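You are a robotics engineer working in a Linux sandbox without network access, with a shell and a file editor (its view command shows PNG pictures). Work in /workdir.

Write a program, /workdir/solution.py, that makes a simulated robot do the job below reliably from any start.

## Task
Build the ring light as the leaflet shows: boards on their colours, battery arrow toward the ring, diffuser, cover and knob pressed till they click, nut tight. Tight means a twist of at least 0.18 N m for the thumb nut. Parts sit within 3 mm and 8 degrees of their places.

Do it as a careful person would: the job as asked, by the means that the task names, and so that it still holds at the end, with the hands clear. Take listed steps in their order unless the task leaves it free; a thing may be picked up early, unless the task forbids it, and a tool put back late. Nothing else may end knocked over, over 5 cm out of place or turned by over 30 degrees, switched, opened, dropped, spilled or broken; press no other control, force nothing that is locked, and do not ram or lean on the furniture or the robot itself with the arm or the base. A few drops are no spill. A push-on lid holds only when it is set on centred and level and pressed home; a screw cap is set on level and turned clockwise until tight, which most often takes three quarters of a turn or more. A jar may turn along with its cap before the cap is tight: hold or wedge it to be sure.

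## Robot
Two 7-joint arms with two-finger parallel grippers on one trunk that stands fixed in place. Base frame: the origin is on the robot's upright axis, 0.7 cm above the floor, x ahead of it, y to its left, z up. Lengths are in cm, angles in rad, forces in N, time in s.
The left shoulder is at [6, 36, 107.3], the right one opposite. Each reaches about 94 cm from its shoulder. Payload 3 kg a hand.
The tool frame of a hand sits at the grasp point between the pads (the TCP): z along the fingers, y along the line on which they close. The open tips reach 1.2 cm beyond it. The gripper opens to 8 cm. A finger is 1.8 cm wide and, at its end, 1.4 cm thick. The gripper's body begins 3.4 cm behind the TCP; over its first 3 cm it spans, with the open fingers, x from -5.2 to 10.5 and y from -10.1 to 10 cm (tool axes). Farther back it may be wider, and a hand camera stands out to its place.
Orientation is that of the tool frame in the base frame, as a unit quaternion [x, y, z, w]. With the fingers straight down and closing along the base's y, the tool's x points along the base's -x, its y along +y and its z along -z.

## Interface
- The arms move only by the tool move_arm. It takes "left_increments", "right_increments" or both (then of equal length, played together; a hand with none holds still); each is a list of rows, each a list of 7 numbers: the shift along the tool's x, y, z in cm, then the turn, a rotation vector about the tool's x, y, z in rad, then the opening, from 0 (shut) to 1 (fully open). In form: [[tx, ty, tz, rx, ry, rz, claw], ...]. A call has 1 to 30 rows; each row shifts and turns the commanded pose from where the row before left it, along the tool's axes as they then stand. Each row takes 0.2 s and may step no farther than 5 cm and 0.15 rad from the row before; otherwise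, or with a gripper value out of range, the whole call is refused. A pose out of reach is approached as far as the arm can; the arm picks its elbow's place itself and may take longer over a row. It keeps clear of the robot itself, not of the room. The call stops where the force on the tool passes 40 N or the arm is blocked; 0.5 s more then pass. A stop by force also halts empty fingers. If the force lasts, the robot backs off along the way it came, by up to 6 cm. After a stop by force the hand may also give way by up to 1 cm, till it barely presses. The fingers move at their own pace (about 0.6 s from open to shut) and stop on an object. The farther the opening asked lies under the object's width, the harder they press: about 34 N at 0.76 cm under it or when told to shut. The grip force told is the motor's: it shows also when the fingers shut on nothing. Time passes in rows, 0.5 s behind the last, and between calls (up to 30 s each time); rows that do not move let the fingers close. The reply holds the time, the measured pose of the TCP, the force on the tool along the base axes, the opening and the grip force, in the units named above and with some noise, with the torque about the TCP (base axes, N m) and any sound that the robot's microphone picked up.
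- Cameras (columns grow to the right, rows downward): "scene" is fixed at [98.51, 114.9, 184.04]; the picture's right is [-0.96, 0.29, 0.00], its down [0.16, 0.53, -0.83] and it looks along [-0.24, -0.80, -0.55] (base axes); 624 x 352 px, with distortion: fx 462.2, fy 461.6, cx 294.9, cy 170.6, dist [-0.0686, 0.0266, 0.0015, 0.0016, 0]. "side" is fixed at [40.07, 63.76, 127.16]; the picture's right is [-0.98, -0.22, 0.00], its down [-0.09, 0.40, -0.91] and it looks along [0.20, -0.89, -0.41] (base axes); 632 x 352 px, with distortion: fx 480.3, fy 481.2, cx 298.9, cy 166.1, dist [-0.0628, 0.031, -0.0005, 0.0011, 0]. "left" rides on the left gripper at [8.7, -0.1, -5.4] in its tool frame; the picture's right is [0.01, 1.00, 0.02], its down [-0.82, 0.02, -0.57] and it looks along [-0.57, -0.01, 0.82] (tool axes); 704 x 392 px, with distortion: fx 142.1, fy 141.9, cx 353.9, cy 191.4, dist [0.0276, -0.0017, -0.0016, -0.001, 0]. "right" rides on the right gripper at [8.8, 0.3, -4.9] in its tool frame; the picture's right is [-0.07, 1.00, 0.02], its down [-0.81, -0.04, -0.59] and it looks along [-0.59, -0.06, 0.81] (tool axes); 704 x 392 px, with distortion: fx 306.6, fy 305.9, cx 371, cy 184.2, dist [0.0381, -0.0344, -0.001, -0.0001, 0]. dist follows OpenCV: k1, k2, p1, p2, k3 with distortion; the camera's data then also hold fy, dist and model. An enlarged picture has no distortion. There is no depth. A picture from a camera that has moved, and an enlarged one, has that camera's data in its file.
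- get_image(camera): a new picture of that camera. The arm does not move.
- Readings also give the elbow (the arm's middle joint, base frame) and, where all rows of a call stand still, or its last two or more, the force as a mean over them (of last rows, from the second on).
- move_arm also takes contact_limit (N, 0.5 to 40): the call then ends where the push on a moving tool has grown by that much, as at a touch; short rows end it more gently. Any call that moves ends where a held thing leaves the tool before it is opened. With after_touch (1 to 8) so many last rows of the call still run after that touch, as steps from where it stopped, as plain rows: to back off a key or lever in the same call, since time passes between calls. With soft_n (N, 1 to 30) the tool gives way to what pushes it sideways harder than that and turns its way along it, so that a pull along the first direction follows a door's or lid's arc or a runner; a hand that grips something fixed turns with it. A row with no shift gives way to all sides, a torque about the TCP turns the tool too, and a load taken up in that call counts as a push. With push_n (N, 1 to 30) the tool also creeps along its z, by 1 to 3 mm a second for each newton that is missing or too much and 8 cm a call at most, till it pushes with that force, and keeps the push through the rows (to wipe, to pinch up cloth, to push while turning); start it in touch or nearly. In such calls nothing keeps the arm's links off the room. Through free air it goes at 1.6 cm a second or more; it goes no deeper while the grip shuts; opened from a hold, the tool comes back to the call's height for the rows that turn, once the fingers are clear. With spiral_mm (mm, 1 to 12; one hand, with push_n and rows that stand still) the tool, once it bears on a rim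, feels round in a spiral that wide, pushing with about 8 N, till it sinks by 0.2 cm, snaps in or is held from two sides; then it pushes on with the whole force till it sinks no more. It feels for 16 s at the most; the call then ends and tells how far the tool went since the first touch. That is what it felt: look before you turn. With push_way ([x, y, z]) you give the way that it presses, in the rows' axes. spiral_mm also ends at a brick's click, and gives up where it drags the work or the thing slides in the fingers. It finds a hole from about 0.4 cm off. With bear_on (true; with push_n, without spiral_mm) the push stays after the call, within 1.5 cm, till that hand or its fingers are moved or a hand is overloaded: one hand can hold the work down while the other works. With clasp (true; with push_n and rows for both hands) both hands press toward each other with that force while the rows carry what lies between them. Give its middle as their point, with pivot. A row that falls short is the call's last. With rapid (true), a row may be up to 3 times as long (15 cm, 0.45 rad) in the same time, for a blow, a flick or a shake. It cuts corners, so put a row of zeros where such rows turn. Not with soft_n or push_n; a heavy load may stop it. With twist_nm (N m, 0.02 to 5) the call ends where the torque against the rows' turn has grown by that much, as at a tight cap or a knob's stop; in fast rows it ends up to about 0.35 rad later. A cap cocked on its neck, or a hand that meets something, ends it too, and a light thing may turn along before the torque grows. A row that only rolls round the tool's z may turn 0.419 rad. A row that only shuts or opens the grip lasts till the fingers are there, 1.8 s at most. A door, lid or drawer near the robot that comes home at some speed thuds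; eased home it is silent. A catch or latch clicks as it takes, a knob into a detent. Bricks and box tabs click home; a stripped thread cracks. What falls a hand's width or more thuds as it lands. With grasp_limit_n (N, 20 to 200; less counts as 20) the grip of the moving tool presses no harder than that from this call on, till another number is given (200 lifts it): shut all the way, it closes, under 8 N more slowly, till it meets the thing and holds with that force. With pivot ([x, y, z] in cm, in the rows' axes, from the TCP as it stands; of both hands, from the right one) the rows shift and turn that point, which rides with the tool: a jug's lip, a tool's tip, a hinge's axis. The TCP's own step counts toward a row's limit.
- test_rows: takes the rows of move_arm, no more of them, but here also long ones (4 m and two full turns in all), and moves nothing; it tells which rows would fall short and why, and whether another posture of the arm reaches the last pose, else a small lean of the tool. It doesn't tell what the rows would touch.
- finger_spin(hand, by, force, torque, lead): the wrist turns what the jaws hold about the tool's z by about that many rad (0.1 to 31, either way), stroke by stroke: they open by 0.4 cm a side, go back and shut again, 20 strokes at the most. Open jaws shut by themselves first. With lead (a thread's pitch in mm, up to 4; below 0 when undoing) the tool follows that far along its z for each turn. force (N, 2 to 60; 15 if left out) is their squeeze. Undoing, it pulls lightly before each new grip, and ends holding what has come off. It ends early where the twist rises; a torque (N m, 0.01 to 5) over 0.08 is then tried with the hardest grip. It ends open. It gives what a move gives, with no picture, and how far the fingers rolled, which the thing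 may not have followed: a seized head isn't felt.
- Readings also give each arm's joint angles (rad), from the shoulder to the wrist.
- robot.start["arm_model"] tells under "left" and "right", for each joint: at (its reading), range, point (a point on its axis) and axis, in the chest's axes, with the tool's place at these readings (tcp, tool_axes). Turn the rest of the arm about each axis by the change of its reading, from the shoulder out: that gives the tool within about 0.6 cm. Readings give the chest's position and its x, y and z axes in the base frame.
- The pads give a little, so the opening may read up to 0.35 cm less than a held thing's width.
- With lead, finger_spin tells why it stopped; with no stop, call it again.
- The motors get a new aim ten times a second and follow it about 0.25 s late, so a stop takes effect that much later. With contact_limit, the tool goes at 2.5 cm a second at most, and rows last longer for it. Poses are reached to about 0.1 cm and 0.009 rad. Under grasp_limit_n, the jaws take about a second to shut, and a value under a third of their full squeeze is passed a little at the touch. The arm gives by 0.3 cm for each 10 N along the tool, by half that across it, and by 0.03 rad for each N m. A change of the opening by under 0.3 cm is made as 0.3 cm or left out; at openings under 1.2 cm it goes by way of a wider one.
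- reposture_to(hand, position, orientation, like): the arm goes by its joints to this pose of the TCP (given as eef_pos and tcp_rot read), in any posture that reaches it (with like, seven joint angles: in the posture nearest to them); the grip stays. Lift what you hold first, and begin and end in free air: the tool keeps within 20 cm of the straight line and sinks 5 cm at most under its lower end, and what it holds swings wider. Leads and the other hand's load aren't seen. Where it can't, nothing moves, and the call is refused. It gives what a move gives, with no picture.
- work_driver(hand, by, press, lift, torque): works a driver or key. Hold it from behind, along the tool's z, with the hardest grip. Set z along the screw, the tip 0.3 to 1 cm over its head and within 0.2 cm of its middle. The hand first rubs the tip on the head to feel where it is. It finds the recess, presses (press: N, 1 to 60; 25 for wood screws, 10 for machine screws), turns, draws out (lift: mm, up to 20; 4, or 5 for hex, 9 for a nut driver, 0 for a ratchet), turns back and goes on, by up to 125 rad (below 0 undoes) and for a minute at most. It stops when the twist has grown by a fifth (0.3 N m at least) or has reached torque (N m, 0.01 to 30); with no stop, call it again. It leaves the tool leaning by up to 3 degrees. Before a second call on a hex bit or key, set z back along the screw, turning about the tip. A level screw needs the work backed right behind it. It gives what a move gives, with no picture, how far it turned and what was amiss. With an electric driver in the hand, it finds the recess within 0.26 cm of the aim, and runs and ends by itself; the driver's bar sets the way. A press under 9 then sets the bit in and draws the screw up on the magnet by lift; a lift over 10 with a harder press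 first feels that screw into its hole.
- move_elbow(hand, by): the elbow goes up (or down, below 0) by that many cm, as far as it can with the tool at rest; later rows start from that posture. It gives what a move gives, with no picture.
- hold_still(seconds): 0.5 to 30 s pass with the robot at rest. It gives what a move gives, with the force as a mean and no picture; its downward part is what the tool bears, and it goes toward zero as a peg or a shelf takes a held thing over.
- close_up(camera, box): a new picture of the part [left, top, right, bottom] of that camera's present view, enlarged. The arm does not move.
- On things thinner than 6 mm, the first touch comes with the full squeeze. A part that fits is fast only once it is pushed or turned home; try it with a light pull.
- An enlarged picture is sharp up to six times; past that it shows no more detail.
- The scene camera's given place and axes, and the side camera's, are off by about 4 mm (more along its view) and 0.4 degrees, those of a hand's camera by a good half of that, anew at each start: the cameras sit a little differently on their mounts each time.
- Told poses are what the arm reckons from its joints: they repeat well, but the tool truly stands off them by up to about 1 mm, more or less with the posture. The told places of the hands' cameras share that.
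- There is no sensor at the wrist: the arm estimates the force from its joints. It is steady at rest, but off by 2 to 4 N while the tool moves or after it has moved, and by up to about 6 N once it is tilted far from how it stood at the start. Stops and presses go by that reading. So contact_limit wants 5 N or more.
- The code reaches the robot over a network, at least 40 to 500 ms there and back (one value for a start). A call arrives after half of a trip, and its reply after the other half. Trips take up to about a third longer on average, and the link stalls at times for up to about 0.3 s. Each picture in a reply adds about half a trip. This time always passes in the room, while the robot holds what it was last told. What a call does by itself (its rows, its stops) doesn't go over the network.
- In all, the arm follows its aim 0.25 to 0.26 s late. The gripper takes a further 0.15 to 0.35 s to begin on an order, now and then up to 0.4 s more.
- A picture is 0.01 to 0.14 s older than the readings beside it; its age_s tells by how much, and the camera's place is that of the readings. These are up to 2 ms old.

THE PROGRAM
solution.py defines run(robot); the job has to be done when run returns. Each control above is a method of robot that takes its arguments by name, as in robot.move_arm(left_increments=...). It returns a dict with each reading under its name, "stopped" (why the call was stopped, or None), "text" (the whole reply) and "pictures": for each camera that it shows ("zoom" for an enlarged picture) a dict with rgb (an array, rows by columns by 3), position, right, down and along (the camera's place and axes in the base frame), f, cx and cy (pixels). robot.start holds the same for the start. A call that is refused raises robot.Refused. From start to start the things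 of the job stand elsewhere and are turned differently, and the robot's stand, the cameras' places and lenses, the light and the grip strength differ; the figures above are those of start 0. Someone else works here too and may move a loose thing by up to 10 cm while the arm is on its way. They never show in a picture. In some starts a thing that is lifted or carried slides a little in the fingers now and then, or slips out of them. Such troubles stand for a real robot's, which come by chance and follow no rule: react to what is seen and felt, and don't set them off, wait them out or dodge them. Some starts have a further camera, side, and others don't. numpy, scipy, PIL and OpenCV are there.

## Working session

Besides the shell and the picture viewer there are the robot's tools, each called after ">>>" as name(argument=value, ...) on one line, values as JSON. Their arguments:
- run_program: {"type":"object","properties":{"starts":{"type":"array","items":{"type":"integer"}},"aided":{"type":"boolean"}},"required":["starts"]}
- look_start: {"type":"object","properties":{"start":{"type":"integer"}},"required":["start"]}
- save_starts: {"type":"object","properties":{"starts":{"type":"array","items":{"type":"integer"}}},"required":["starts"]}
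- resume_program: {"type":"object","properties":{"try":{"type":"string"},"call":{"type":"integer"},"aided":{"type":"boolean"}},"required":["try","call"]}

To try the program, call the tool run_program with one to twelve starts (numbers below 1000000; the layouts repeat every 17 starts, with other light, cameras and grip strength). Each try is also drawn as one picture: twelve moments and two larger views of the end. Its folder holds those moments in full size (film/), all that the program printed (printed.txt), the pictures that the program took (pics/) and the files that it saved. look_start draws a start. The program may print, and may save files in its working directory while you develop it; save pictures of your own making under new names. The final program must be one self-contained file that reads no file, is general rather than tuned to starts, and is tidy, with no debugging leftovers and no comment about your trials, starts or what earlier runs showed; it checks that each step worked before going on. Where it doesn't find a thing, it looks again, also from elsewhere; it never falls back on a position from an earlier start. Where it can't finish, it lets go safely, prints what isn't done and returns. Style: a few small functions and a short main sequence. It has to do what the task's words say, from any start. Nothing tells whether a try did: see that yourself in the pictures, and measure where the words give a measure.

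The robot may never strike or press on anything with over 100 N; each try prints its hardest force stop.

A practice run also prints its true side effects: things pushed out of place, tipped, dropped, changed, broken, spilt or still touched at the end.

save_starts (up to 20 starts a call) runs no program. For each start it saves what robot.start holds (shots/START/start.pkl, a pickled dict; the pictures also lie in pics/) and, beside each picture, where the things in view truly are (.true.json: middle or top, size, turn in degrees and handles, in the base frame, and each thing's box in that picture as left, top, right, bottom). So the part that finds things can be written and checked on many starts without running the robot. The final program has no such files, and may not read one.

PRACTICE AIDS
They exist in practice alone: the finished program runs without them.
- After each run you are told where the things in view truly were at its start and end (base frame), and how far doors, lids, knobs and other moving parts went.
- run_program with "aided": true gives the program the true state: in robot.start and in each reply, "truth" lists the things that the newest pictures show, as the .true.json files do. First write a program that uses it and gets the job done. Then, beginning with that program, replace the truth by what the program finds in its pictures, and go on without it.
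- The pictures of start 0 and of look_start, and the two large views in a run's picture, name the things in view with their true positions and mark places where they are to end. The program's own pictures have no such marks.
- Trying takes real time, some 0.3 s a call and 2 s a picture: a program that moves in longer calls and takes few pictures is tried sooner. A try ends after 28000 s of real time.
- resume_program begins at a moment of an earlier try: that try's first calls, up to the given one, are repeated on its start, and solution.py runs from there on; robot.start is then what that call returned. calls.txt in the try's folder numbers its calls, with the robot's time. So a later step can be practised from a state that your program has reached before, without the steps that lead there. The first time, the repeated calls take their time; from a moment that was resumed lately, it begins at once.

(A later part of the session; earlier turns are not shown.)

```bash
cd /workdir && cat tools/mk.sh && wc -l src/*.py
```

```text
#!/bin/bash
cd /workdir; if [ "$1" = final ]; then cat src/[a-h]_*.py > solution.py; else cat src/[a-h]_*.py src/z_debug.py > solution.py; fi; python3 -m py_compile solution.py && wc -l solution.py
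  244 src/a_shapes.py
  242 src/b_view.py
  183 src/c_arm.py
   98 src/d_parts.py
  229 src/e_find.py
   88 src/f_plan.py
  191 src/g_work.py
   84 src/h_main.py
   22 src/x_exp1.py
  171 src/x_exp2.py
   12 src/x_exp3.py
   13 src/x_exp4.py
   13 src/x_shim.py
  100 src/z_debug.py
 1690 total
```

```bash
cd /workdir && cat src/a_shapes.py src/b_view.py src/c_arm.py
```

```text
"""Builds the ring light with the right arm and its hand camera.

Every part is found by its colours, measured by fitting its edges in a close-up, carried to
its seat on the housing, measured again in the fingers, set in by touch and then checked.
Lengths are in cm and poses are 4x4 matrices in the base frame.
"""
import copy
import itertools
import re
from collections import namedtuple
from contextlib import suppress
from dataclasses import dataclass

import cv2
import numpy as np
from scipy import ndimage
from scipy.optimize import least_squares
from scipy.spatial.transform import Rotation

inv, norm = np.linalg.inv, np.linalg.norm


class Trouble(Exception):
    """A step did not go as planned."""


# ---------------------------------------------------------------- geometry

def frame(x=0.0, y=0.0, z=0.0, yaw=0.0):
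    """A level pose, turned by yaw degrees."""
    return motion([x, y, z, 0, 0, np.radians(yaw)])


def motion(step):
    """The pose (or poses) given by a shift and a rotation vector."""
    step = np.asarray(step, float)
    pose = np.zeros(step.shape[:-1] + (4, 4))
    pose[..., :3, :3] = Rotation.from_rotvec(step[..., 3:]).as_matrix()
    pose[..., :3, 3], pose[..., 3, 3] = step[..., :3], 1
    return pose


def step_of(pose):
    """The inverse of motion."""
    return np.r_[pose[:3, 3], Rotation.from_matrix(pose[:3, :3]).as_rotvec()]


def apply(pose, points):
    return np.asarray(points, float) @ pose[:3, :3].T + pose[:3, 3]


def sized(pose, scale):
    """The pose of a part that is scale times as large as its shape."""
    return pose @ np.diag([scale, scale, scale, 1])


def rigid(pose):
    return sized(pose, 1 / norm(pose[:3, 0]))


def levelled(pose):
    return frame(*pose[:3, 3], yaw_of(pose))


def raised(pose, height):
    return frame(z=height) @ pose


def distance(pose, other):
    return norm((pose - other)[:3, 3])


def yaw_of(pose):
    return np.degrees(np.arctan2(pose[1, 0], pose[0, 0]))


def tilt_of(pose):
    return np.degrees(np.arccos(np.clip(rigid(pose)[2, 2], -1, 1)))


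def wrap(angle, period=360):
    return (angle + period / 2) % period - period / 2


def rect(width, depth, x=0.0, y=0.0):
    return np.array([[-1, -1], [1, -1], [1, 1], [-1, 1]]) * [width / 2, depth / 2] + [x, y]


def arc(radius, x=0.0, y=0.0, start=0, end=357):
    angle = np.radians(np.linspace(start, end, abs(end - start) // 3 + 1))
    return radius * np.c_[np.cos(angle), np.sin(angle)] + [x, y]


def turned(outline, angle):
    return outline @ frame(yaw=angle)[:2, :2].T


def trace(line, spacing):
    """Evenly spaced points along a line of corners, each with a point just ahead of it."""
    way = np.r_[0, np.cumsum(norm(np.diff(line, axis=0), axis=1))]
    count = 4 * int(np.ceil(way[-1] / spacing / 4))
    at = (np.arange(count) + 0.5) * way[-1] / count
    return np.transpose([np.interp(at + lead, way, axis) for lead in (0, 0.01) for axis in line.T])


# ---------------------------------------------------------------- the kit, at its nominal size

class Shape:
    """A solid made of layers: (outline, height, colour, heights at which it shows an edge)."""
    CELL = 0.025

    def __init__(self, *layers, spacing=0.2):
        corners = np.vstack([layer[0] for layer in layers])
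        self.low, self.high = corners.min(0), corners.max(0)
        self.top = max(layer[1] for layer in layers)
        self.radius = norm(corners, axis=1).max()
        self.colour = layers[0][2]
        size = self.cell(self.high)[::-1] + 3
        self.heights, self.colours = np.zeros(size, np.float32), np.zeros(size, np.uint8)
        edges = []
        for outline, height, colour, levels in layers:
            cv2.fillPoly(self.heights, [self.cell(outline)], height)
            cv2.fillPoly(self.colours, [self.cell(outline)], colour)
            lines = [np.insert([*outline, outline[0]], 2, z, axis=1) for z in levels]
            if len(outline) == 4 and len(levels) == 2:
                lines += list(np.stack(lines, 1)[:4])
            for line in lines:
                trust = (0.3 if colour in (BLACK, MAT) else 1) * (1 if line[:, 2].max() > 0.1 else 0.3)
                edges.append(np.insert(trace(line, spacing), 6, trust, axis=1))
        self.heights = cv2.erode(self.heights, np.ones((3, 3)))
        edges = np.vstack(edges or [np.zeros((0, 7))])
        self.points, self.ahead, self.trust = edges[:, :3], edges[:, 3:6], edges[:, 6]

    def cell(self, xy):
        return np.round((xy - self.low) / self.CELL).astype(np.int32) + 2

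    def read(self, grid, xy):
        at = np.clip(self.cell(xy), 0, np.array(grid.shape[::-1]) - 1)
        return grid[at[..., 1], at[..., 0]]

    def grid(self, stride=1):
        """The points of the top side, at every stride-th cell."""
        heights = self.heights[::stride, ::stride]
        cells = np.dstack(np.indices(heights.shape)[::-1]) * stride - 2
        return np.dstack([cells * self.CELL + self.low, heights])

    def box(self, margin):
        """The corners of a box around it."""
        return list(itertools.product(*zip([*self.low - margin, 0], [*self.high + margin, self.top])))

    def surface(self, stride):
        points = self.grid(stride)
        return points[points[..., 2] > 0]

    def joined(self, other, pose, snug):
        """This solid with another one on it. Only a snug one's edges tell where both are."""
        both, xy = copy.copy(self), apply(inv(pose), self.grid())[..., :2]
        heights = other.read(other.heights, xy)
        both.heights = np.where(heights > 0, heights + np.float32(pose[2, 3]), self.heights)
        both.colours = np.where(heights > 0, other.read(other.colours, xy), self.colours)
        both.top = both.heights.max()
        if snug:
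            both.points = np.vstack([self.points, apply(pose, other.points)])
            both.ahead = np.vstack([self.ahead, apply(pose, other.ahead)])
            both.trust = np.r_[self.trust, other.trust]
        return both

    def hides(self, points, eye):
        """Which of the points lie behind this solid, seen from the eye (all in its frame)."""
        rays = eye - points
        rise = np.where(abs(rays[:, 2]) < 1e-6, 1e-6, rays[:, 2])
        ends = np.sort(np.clip((np.array([[0], [self.top]]) - points[:, 2]) / rise, 0, 1), 0)
        way = ends[0] + (ends[1] - ends[0]) * np.linspace(0.04, 1, 40)[:, None] ** 1.5
        probe = points + way[..., None] * rays
        z = probe[..., 2]
        return ((z > 0) & (z < self.read(self.heights, probe[..., :2]) - 0.01)).any(0)


MAT, BLACK, GREY, YELLOW, BLUE, PINK = range(6)
POCKET, TRAY, SHAFT, FLOOR, HUB = 8.5, 15.3, 21.2, 1.0, 1.4


def housing_shape():
    window = np.vstack([arc(6.4, start=10, end=170), arc(1.78, start=142, end=38)])
    body = np.vstack([arc(10.6, start=14, end=346), [[23.12, -2.5], [23.12, 2.5]]])
    return Shape(
        (body, FLOOR, BLACK, [0.1, FLOOR]),
        (arc(10.3), 1.87, BLACK, [1.87]), (arc(10.08), FLOOR, BLACK, []),
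        (arc(6.95), 1.87, BLACK, []), (arc(6.72), FLOOR, BLACK, [1.87]),
        *[(side * window, 0, MAT, [0.1, FLOOR]) for side in (1, -1)],
        (arc(1.78), HUB, BLACK, [HUB]), (rect(1, 1), 2.1, BLACK, []), (arc(0.3), 3.2, GREY, []),
        *[(turned(arc(0.8, POCKET), a), FLOOR, YELLOW if a % 180 else BLUE, [FLOOR])
          for a in range(0, 360, 90)],
        (rect(6.66, 4.22, TRAY), 1.95, BLACK, [1.95]), (rect(6.14, 3.76, TRAY), FLOOR, BLACK, []),
        *[(rect(1.2, 0.8, 13.03, y), FLOOR, YELLOW, [1.02]) for y in (-0.8, 0.8)],
        (arc(0.9, SHAFT), HUB, GREY, [HUB]), (arc(0.3, SHAFT), 2.4, GREY, []),
        spacing=0.3)


def board_shape(colour):
    plate = np.vstack([arc(9.92, start=-43, end=43), arc(7.08, start=43, end=-43)])
    lamps = [turned(rect(0.5, 0.5, r), side * a)
             for r in (7.8, 9.2) for a in (14, 22, 30, 38) for side in (1, -1)]
    return Shape((plate - [POCKET, 0], 0.3, colour, [0.3]),
                 *[(lamp - [POCKET, 0], 0.3, GREY, [0.35]) for lamp in lamps],
                 (rect(1.37, 1.77), 1.68, GREY, [0.31, 1.68]), spacing=0.26)


def battery_shape():
    label = [np.array([[-1.17, 0], [-0.45, -0.74], [-0.45, 0.74]]),
             rect(2.3, 1.46, 1.28), rect(1.4, 1.03, 1.01)]
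    return Shape((rect(5.9, 3.5), 2.05, GREY, [0, 2.05]),
                 *[(rect(1.3, 0.88, -2.17, y), 2.05, YELLOW, [2.11]) for y in (-0.79, 0.79)],
                 *[(mark, 2.05, GREY, [2.11]) for mark in label], spacing=0.15)


def cradle_shape():
    return Shape((rect(2.78, 9.16), 0.78, PINK, [0, 0.78]), (rect(1.06, 1.06), 0, PINK, [0.8]),
                 *[(rect(2.5, 0.3, 0, y), 3.7, BLACK, []) for y in (-3.9, 3.9)],
                 *[(rect(2.76, 0.56, 0, y), 3.96, PINK, [0.8, 3.96]) for y in (-4.29, 4.29)],
                 spacing=0.12)


def cap_shape(radius, height, colour):
    return Shape((arc(radius), height - 0.1, colour, [0.05, height - 0.1]),
                 (arc(radius - 0.1), height, colour, [height]), spacing=0.08)


HOUSING = housing_shape()
BOARDS = {colour: board_shape(colour) for colour in (YELLOW, BLUE)}
DIFFUSER = Shape((arc(10.6), 2.08, GREY, []), (arc(10.47), 2.2, GREY, [2.2]),
                 (arc(6.51), 2.08, GREY, [2.2]), (arc(6.4), 0, MAT, []))
BATTERY = battery_shape()
COVER = Shape((rect(7.17, 4.77), 2.48, BLACK, [0, 2.48]), spacing=0.12)
CRADLE = cradle_shape()
NUT = cap_shape(1.3, 1.5, YELLOW)
KNOB = cap_shape(1.1, 1.6, GREY)
LEAFLET = Shape((rect(2.5, 40.3, 1.25), 0.2, GREY, []), (rect(0, 38), 0.2, GREY, [0.25]))
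EASEL = Shape(*[(rect(0.5, 43, x + 0.25), 1.4 * x + 0.7, GREY, []) for x in np.arange(0, 19, 0.4)])
PALM = Shape((rect(5.2, 20), 4, GREY, []))
FINGER = Shape((np.array([[-0.1, 1.3], [1.55, 1.3], [1.55, -0.6], [2.8, -2.4], [2.8, -4],
                          [1.0, -4], [0.8, -0.8], [-0.1, -0.8]]), 2.0, BLACK, []))


# ---------------------------------------------------------------- measuring by edges

Fit = namedtuple("Fit", "pose quality matches")
Match = namedtuple("Match", "view points normals targets weights")


class View:
    """An undistorted picture with its camera's pose, and the solids that stand in its way.

    The edges of the solids in the foreground are blanked out.
    """

    def __init__(self, picture, mount, blockers=(), foreground=()):
        self.pose = camera_pose(picture) @ mount
        self.focal = picture["f"]
        self.centre = np.array([picture["cx"], picture["cy"]]) - 0.5
        self.blockers = list(blockers)
        self.rgb = cv2.GaussianBlur(np.float32(picture["rgb"]), (0, 0), 1.1)
        self.size = np.array(self.rgb.shape[1::-1])
        light = np.sqrt(cv2.blur(self.rgb.mean(2), (7, 7)) + 10)[..., None]
        gx, gy = (cv2.Sobel(self.rgb, -1, *order) / 8 / light for order in ((1, 0), (0, 1)))
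        self.tensor = np.dstack([(gx * gx).sum(2), (gx * gy).sum(2), (gy * gy).sum(2)])
        self.clear = np.ones(self.rgb.shape[:2], bool)
        for solid, place in foreground:
            self.clear &= ~self.silhouette(solid, place)
        self.tensor[~self.clear] = 0
        self.edges = [edge_strength(self.tensor, np.cos(a), np.sin(a))
                      for a in np.float32(np.arange(12) * np.pi / 12)]

    def project(self, points):
        local = apply(inv(self.pose), points)
        return self.centre + self.focal * local[..., :2] / np.maximum(local[..., 2:], 0.1)

    def silhouette(self, solid, place):
        """The pixels that a near solid covers, and a margin around them."""
        rays = (np.dstack(np.indices(self.size[::-1])[::-1])[2::4, 2::4] - self.centre) / self.focal
        camera, covered = inv(place) @ self.pose, False
        ways = np.insert(rays, 2, 1, axis=2) @ camera[:3, :3].T
        for height in np.arange(0.01, solid.top, 0.1):
            points = camera[:3, 3] + ways * (height - camera[2, 3]) / np.minimum(ways[..., 2:], -1e-3)
            covered |= solid.read(solid.heights, points[..., :2]) > height
        return cv2.resize(cv2.dilate(np.uint8(covered), np.ones((5, 5))), self.size) > 0

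    def shown(self, shape, pose):
        """The numbers of the shape's edge points that are in sight."""
        points = apply(pose, shape.points)
        pixels = self.project(points)
        seen = ((pixels > 3) & (pixels < self.size - 4)).all(-1)
        seen[seen] = self.clear[tuple(pixels[seen].astype(int).T[::-1])]
        for solid, place in self.blockers + [(shape, pose)]:
            back = inv(place)
            seen[seen] = ~solid.hides(apply(back, points[seen]), apply(back, self.pose[:3, 3]))
        return np.flatnonzero(seen)

    def outline(self, shape, poses, chosen):
        """Pixels and unit normals of the chosen edge points, at each of the poses."""
        axes, origin = np.swapaxes(poses[:, :3, :3], 1, 2), poses[:, None, :3, 3]
        pixels = self.project(shape.points[chosen] @ axes + origin)
        along = self.project(shape.ahead[chosen] @ axes + origin) - pixels
        return pixels, along[..., ::-1] * [1, -1] / (norm(along, axis=-1, keepdims=True) + 1e-9)

    def cover(self, shape, poses, chosen, reach):
        """How well the chosen points find edges within reach pixels, at each of the poses."""
        spread = np.ones((2 * int(reach / 2) + 1,) * 2)
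        maps = np.array([cv2.blur(cv2.dilate(m, spread), spread.shape) for m in self.edges])
        pixels, normals = self.outline(shape, poses, chosen)
        u, v = np.moveaxis(np.clip(np.round(pixels).astype(int), 0, self.size - 1), -1, 0)
        kind = np.round(np.arctan2(normals[..., 1], normals[..., 0]) * 12 / np.pi).astype(int)
        return maps[kind % 12, v, u] @ np.sqrt(shape.trust[chosen])

    def nearest_edges(self, pixels, normals, reach):
        """Distance, merit and strength of the best edge along each normal."""
        offsets, rows = np.arange(-14, 15), np.arange(len(pixels))
        tensor = sample(self.tensor, pixels[:, None] + offsets[:, None] * normals[:, None])
        profile = edge_strength(tensor, normals[:, :1], normals[:, 1:])
        before, here, after = profile[:, :-2], profile[:, 1:-1], profile[:, 2:]
        bend = np.maximum(2 * here - before - after, 1e-6)
        shifts = offsets[1:-1] + np.clip((after - before) / (2 * bend), -0.5, 0.5)
        merit = here * (here > before) * (here >= after) * np.exp(-(shifts.T / reach).T ** 2 / 2)
        return [values[rows, merit.argmax(1)] for values in (shifts, merit, here)]


def camera_pose(picture):
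    pose = np.eye(4)
    axes = np.column_stack([picture[name] for name in ("right", "down", "along")])
    pose[:3, :3], pose[:3, 3] = Rotation.from_matrix(axes).as_matrix(), picture["position"]
    return pose


def sample(image, pixels):
    return cv2.remap(image, np.float32(pixels), None, cv2.INTER_LINEAR)


def edge_strength(tensor, nx, ny):
    """How clearly (0 to 1) an edge runs across the direction nx, ny."""
    xx, xy, yy = np.moveaxis(tensor, -1, 0)
    across = np.maximum(nx * nx * xx + 2 * nx * ny * xy + ny * ny * yy, 0)
    contrast = np.maximum(np.sqrt(across) - np.sqrt(abs(xx + yy - across)) - 0.08, 0)
< truncated 15 characters >rast / (contrast + 0.5)


def in_sight(views, shape, pose):
    sights = [(view, view.shown(shape, pose)) for view in views]
    return [(view, chosen) for view, chosen in sights if len(chosen) > 10]


def search(views, shape, placed, span):
    """The step within span at which the shape's edges best cover those of the pictures."""
    random, free = np.random.default_rng(0), np.count_nonzero(span)
    best, limit, travel = np.zeros((1, 6)), span, np.inf
    while free and travel > 4:
        steps = np.resize(best, (100 * free ** 2, 6))
        steps = np.vstack([best, steps + span * random.uniform(-1, 1, steps.shape)])
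        steps = np.clip(steps, -limit, limit)
        scores, travel = np.zeros(len(steps)), 0
        for view, chosen in in_sight(views, shape, placed(best[0])):
            chosen = random.permutation(chosen)[:160]
            pixels = view.outline(shape, placed(best[0] + np.eye(7, 6) * span), chosen)[0]
            travel = norm(pixels - pixels[-1], axis=2).mean(1).max()
            scores += view.cover(shape, placed(steps), chosen, travel * free / 14)
        best, span = steps[np.argsort(-scores)[:4 * free]], span * (0.2 + 0.07 * free)
    return best[0]


def fit(views, shape, pose, axes, span, slack=0.0):
    """Fits the shape's edges to the pictures.

    It may shift along and turn about the axes by span and, in the last fine steps, by slack.
    """
    def placed(steps):
        return axes @ motion(steps) @ inv(axes) @ pose

    step = search(views, shape, placed, np.array(span, float))
    prior = np.diag(1 / (np.maximum(span, slack) + 1e-6) ** 2)
    sights = in_sight(views, shape, placed(step))
    for width in (2.5, 2, 1.5, 1.2, 1, 1, 1):
        poses = placed(step + 1e-4 * np.eye(7, 6))
        stiffness, pull, matches, found, sought = prior, -prior @ step, [], 0, 1e-6
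        for view, chosen in sights:
            points, trust = shape.points[chosen], shape.trust[chosen]
            pixels, normals = view.outline(shape, poses, chosen)
            slopes = ((pixels[:-1] - pixels[-1]) * normals[-1]).sum(2) / 1e-4
            pixels, normals = pixels[-1], normals[-1]
            depth = norm(apply(poses[-1], points) - view.pose[:3, 3], axis=1)
            blur = np.hypot(0.9, 0.022 * view.focal / depth)
            shift, merit, strength = view.nearest_edges(pixels, normals, width * blur)
            weights = trust * merit * strength / blur ** 2
            stiffness, pull = stiffness + slopes * weights @ slopes.T, pull + slopes * weights @ shift
            found, sought = found + trust @ np.minimum(merit / 0.4, 1), sought + trust.sum()
            matches.append(Match(view, points, normals, pixels + shift[:, None] * normals, weights))
        step = step + np.linalg.solve(stiffness, pull)
    return Fit(placed(step), found / sought, matches)


def adjust(matches, pose):
    """The pose and size of a thing that lies at a known height, and the change of the camera's
    mount, that make the matches of several views agree."""
    def result(x):
        place = sized(pose @ frame(*x[:2], yaw=x[2]), 1 + x[3])
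        return place, motion(x[4:] * np.repeat([0.3, 0.005], 3))

    def misses(x):
        place, mount = result(x)
        parts = [3 * x[4:]]
        for view, points, normals, targets, weights in matches:
            pixels = view.project(apply(view.pose @ inv(view.pose @ mount) @ place, points))
            parts.append(((pixels - targets) * normals).sum(1) * np.sqrt(weights))
        return np.concatenate(parts)

    return result(least_squares(misses, np.zeros(10)).x)


# ---------------------------------------------------------------- finding by colour

CORNER, EXTENT, CELL = np.array([35.0, -85.0]), np.array([80.0, 125.0]), 0.25
CHART = CORNER + CELL * np.dstack(np.indices((EXTENT / CELL).astype(int)))


def overhead(view, height):
    """The picture laid flat at a height: redness, blueness and brightness as logarithms.

    Places outside the picture, and in its lower part where the fingers are, are masked.
    """
    pixels = view.project(np.insert(CHART, 2, height, axis=2))
    limit = np.minimum(view.size - 2, view.centre + view.focal * np.array([9, 0.28]))
    unseen = ((pixels < 1) | (pixels > limit)).any(2)
    red, green, blue = np.moveaxis(np.log(sample(view.rgb, pixels) + 4), 2, 0)
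    return np.ma.array([red - green, blue - green, np.maximum(red, green)], mask=[unseen] * 3)


def usual_tint(views, height, where=True):
    """The median redness, blueness and brightness of some places."""
    return np.median(np.hstack([shades.data[:, where & ~shades.mask[0]]
                                for shades in (overhead(view, height) for view in views)]), 1)


def likeness(views, height, colour, tint):
    """How much (0 to 1) each place shows the colour, given the mat's tint."""
    maps = []
    for view in views:
        shades = overhead(view, height)
        mat = (np.hypot(shades[0] - tint[0], shades[1] - tint[1]) < 0.09).filled(False)
        ground = np.median(shades.data[:, mat], 1) if mat.sum() > 200 else tint
        red, blue, light = shades - ground[:, None, None]
        lit = np.clip((light + 1.1) / 0.4, 0, 1)
        maps.append(np.clip({MAT: (0.12 - np.hypot(red, blue)) / 0.05 * lit,
                             BLACK: (-light - 0.4) / 0.5,
                             GREY: np.minimum((red + blue - 0.07) / 0.12,
                                              (0.17 - abs(red - 0.12)) / 0.07).clip(0, 1) * lit,
                             YELLOW: (-blue - 0.15) / 0.3,
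                             BLUE: (blue - red - 0.2) / 0.3,
                             PINK: np.minimum((red - 0.25) / 0.15, blue / 0.15)}[colour], 0, 1))
    return np.float32(np.ma.mean(np.ma.array(maps), 0).filled(0))


def work_level(views):
    """The height at which the pictures, laid flat, agree best."""
    def agreement(height):
        details = []
        for shades in (overhead(view, height) for view in views):
            inner = cv2.erode(np.uint8(~shades.mask[2]), np.ones((17, 17)))
            fine, coarse = (cv2.GaussianBlur(shades.data[2], (0, 0), s) for s in (1, 3))
            details.append(inner * np.tanh(8 * (fine - coarse)))
        return sum((a * b).sum() for a, b in itertools.combinations(details, 2))

    return max(views[0].pose[2, 3] - np.arange(28, 56, 0.7), key=agreement)


def candidates(chart, shape, scale, turns, count):
    """(score, x, y, yaw) of the places where a chart of likeness best shows the shape."""
    reach = int((shape.radius * scale + 1.5) / CELL)
    offsets = (np.dstack(np.indices((2 * reach + 1,) * 2)) - reach) * CELL / scale
    scores = []
    for turn in turns:
        inside = np.float32(shape.read(shape.colours, turned(offsets, -turn)) == shape.colour)
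        around = cv2.dilate(inside, cv2.getStructuringElement(cv2.MORPH_ELLIPSE, (11, 11))) - inside
        scores.append(cv2.filter2D(chart, -1, inside / inside.sum() - around / around.sum()))
    best, turn = np.max(scores, 0), np.argmax(scores, 0)
    peaks = np.argwhere((best == ndimage.maximum_filter(best, 13)) & (best > 0.12))
    found = [(best[i, j], *CHART[i, j], turns[turn[i, j]]) for i, j in peaks]
    return sorted(found, reverse=True)[:count]



# ---------------------------------------------------------------- the arm

OPEN, TIP = 8.0, 1.2


def hand(x, y, z, yaw, pitch=0.0):
    """A tool pose with the fingers down, leaning by pitch degrees toward the camera's side."""
    return frame(x, y, z, yaw) @ motion([0, 0, 0, 0, np.radians(180 + pitch), 0])


def on_tips(pitch):
    """The tool pose at which the fingertips of a leaning hand stand on the origin."""
    lean = np.radians(pitch)
    return hand(0.5 * np.sin(lean), 0, TIP * np.cos(lean) + 0.9 * abs(np.sin(lean)), 0, pitch)


def hand_solids(tool, width):
    """The palm and both fingers as solids with their poses."""
    fingers = [[[0, 0, 1, -1], [side, 0, 0, side * width / 2], [0, 1, 0, 0], [0, 0, 0, 1]]
               for side in (1, -1)]
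    return [(PALM, tool @ frame(z=-7.1))] + [(FINGER, tool @ finger) for finger in fingers]


def box_points(low, high, spacing):
    axes = [np.linspace(a, b, int((b - a) / spacing) + 2) for a, b in zip(low, high)]
    points = np.array(list(itertools.product(*axes)))
    return points[((points == low) | (points == high)).any(1)]


BODY = np.vstack([box_points([-2.6, -10.5, -4.5], [2.6, 10.5, -3.25], 0.7),
                  box_points([-5.5, -2.1, -7.5], [10.9, 2.1, -3.25], 0.7),
                  box_points([-3.6, -10.6, -9], [3.6, 10.6, -4.5], 2),
                  box_points([-6, -6, -28], [6, 6, -9], 4)])
PAD = np.vstack([box_points([-0.92, 0, -0.6], [0.92, 1.42, 1.22], 0.4),
                 box_points([-1.05, 1, -3.4], [1.05, 2.75, -2], 0.6)])


def hand_points(opening):
    """Points on the outside of the hand, in the tool's frame."""
    pad = PAD + [0, opening / 2, 0]
    return np.vstack([BODY, pad, pad * [1, -1, 1]])


class Arm:
    """One arm. It keeps the last reading, and the pose and opening that it was last told."""

    def __init__(self, robot, side):
        self.robot, self.side, self.reading = robot, side, robot.start
        self.shoulder = np.add(robot.start["chest position"],
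                               robot.start["arm_model"][side]["point"][1])
        self.lens = robot.start["pictures"][side]
        self.camera = inv(self.pose) @ camera_pose(self.lens)
        self.aim, self.opening, self.clicked = self.pose, OPEN, False
        self.unloaded = self.read("ft_force")

    def call(self, control, **arguments):
        try:
            return getattr(self.robot, control)(**arguments)
        except self.robot.Refused as refusal:
            self.aim = self.pose
            raise Trouble(refusal) from refusal

    def read(self, name):
        return np.array(self.reading[f"{self.side}_{name}"])

    @property
    def pose(self):
        return motion([*self.read("eef_pos"), *Rotation.from_quat(self.read("tcp_rot")).as_rotvec()])

    @property
    def width(self):
        return self.read("gripper_width")

    def bearing(self, pose):
        x, y, _ = pose[:3, 3] - self.shoulder
        return np.degrees(np.arctan2(y, x))

    def twist(self, pose):
        """How many degrees the wrist stands from the middle of its range at this pose."""
        return wrap(np.degrees(np.arctan2(-pose[0, 1], pose[1, 1])) - self.bearing(pose) - 45)

    def stretch(self, pose):
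        """How far the wrist is from the shoulder at this pose."""
        x, y, z = (self.shoulder - pose[:3, 3]) @ pose[:3, :3]
        return np.hypot(np.hypot(x, y) - 8.8, z + 20.7)

    def strain(self, pose):
        """How near a pose is to the arm's limits; infinite beyond them."""
        stretch, twist = self.stretch(pose), abs(self.twist(pose))
        if stretch > 70.8 or twist > 156:
            return np.inf
        return max(0, stretch - 67) / 2 + (twist / 140) ** 4

    def line(self, start, goal, stride):
        """Poses from start to goal, turning the way that the wrist allows."""
        ends = []
        for pose in (start, goal):
            level = [*pose[:3, 3], self.twist(pose) + self.bearing(pose) + 45]
            ends.append(np.r_[level, step_of(inv(hand(*level)) @ pose)])
        way = ends[1] - ends[0]
        turn = np.radians(abs(way[3])) + norm(way[7:])
        count = int(max(norm(way[:3]) / stride, turn / min(0.14, stride))) + 1
        return [hand(*at[:4]) @ motion(at[4:]) for at in np.linspace(*ends, count + 1)[1:]]

    def path(self, goals, stride):
        """Poses from where it was last told to be through all the goals."""
        poses = [self.aim]
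        for goal in goals:
            poses += self.line(poses[-1], goal, stride)
        return poses

    def move(self, *goals, stride=4.0, **options):
        """Goes through the goals in straight lines; tells why it stopped early, if it did."""
        poses = self.path(goals, stride)
        rows = [[*step_of(inv(a) @ b).tolist(), self.opening / OPEN]
                for a, b in zip(poses, poses[1:])]
        for first in range(0, len(rows), 30):
            options[f"{self.side}_increments"] = rows[first:first + 30]
            self.reading = self.call("move_arm", **options)
            self.clicked |= bool(re.search("heard:.*(snap|click)", self.reading["text"]))
            if self.reading["stopped"]:
                self.aim = self.pose
                return self.reading["stopped"]
        self.aim = poses[-1]
        return None

    def reach(self, *goals, **options):
        """A move through free air, which has to arrive."""
        stopped, miss = self.move(*goals, **options), distance(goals[-1], self.pose)
        if miss > 0.3:
            self.aim = self.pose
        if stopped or miss > 1:
            raise Trouble(stopped or "the arm fell short")

    def shift(self, way, **options):
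        return self.move(frame(*way) @ self.aim, **options)

    def settle(self, goal, point=(0, 0, 0)):
        """Brings a point of the tool exactly to where the goal has it, against joint friction."""
        self.reach(goal, stride=1.5)
        for _ in range(5):
            miss = apply(goal, point) - apply(self.pose, point)
            if norm(miss * [1, 1, 0.3]) < 0.035:
                break
            self.shift(0.7 * miss)

    def bear(self, force):
        """Creeps up or down till it presses with this force, giving way to the sides."""
        for _ in range(20):
            load = self.read("ft_force") - self.unloaded - [0, 0, force]
            sideways = load[:2] - np.clip(load[:2], -3, 3)
            if abs(load[2]) < 1.5 or self.shift([*0.01 * sideways, 0.035 * max(load[2], -8)]):
                break

    def touch_down(self, force):
        """Comes down from just above something till it presses on it with this force."""
        self.shift([0, 0, -0.25])
        self.unloaded = self.read("ft_force")
        self.bear(force)

    def ease(self):
        """Takes the load off the tool where it stands."""
        for _ in range(4):
            load = self.read("ft_force") - self.unloaded
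            if load[2] > 2:
                self.shift(load * [0.01, 0.01, 0.035])
        self.aim = self.pose

    def grip(self, opening):
        self.opening = float(np.clip(opening, 0, OPEN))
        self.move(self.aim)

    def picture(self, points):
        """A close-up of the region that holds the points, as far as the camera sees it."""
        local = apply(inv(self.pose @ self.camera), points)
        rays = local[:, :2] / np.maximum(local[:, 2:], 0.5)
        lens, size = self.lens, np.array(self.lens["rgb"].shape[1::-1])
        pixels = np.clip(rays, [-1.1, -0.65], [1.1, 0.95]) * lens["f"] + [lens["cx"], lens["cy"]]
        low = np.clip(pixels.min(0), 0, size - 40)
        box = [int(edge) for edge in (*low, *np.clip(pixels.max(0), low + 30, size))]
        return self.call("close_up", camera=self.side, box=box)["pictures"]["zoom"]
```

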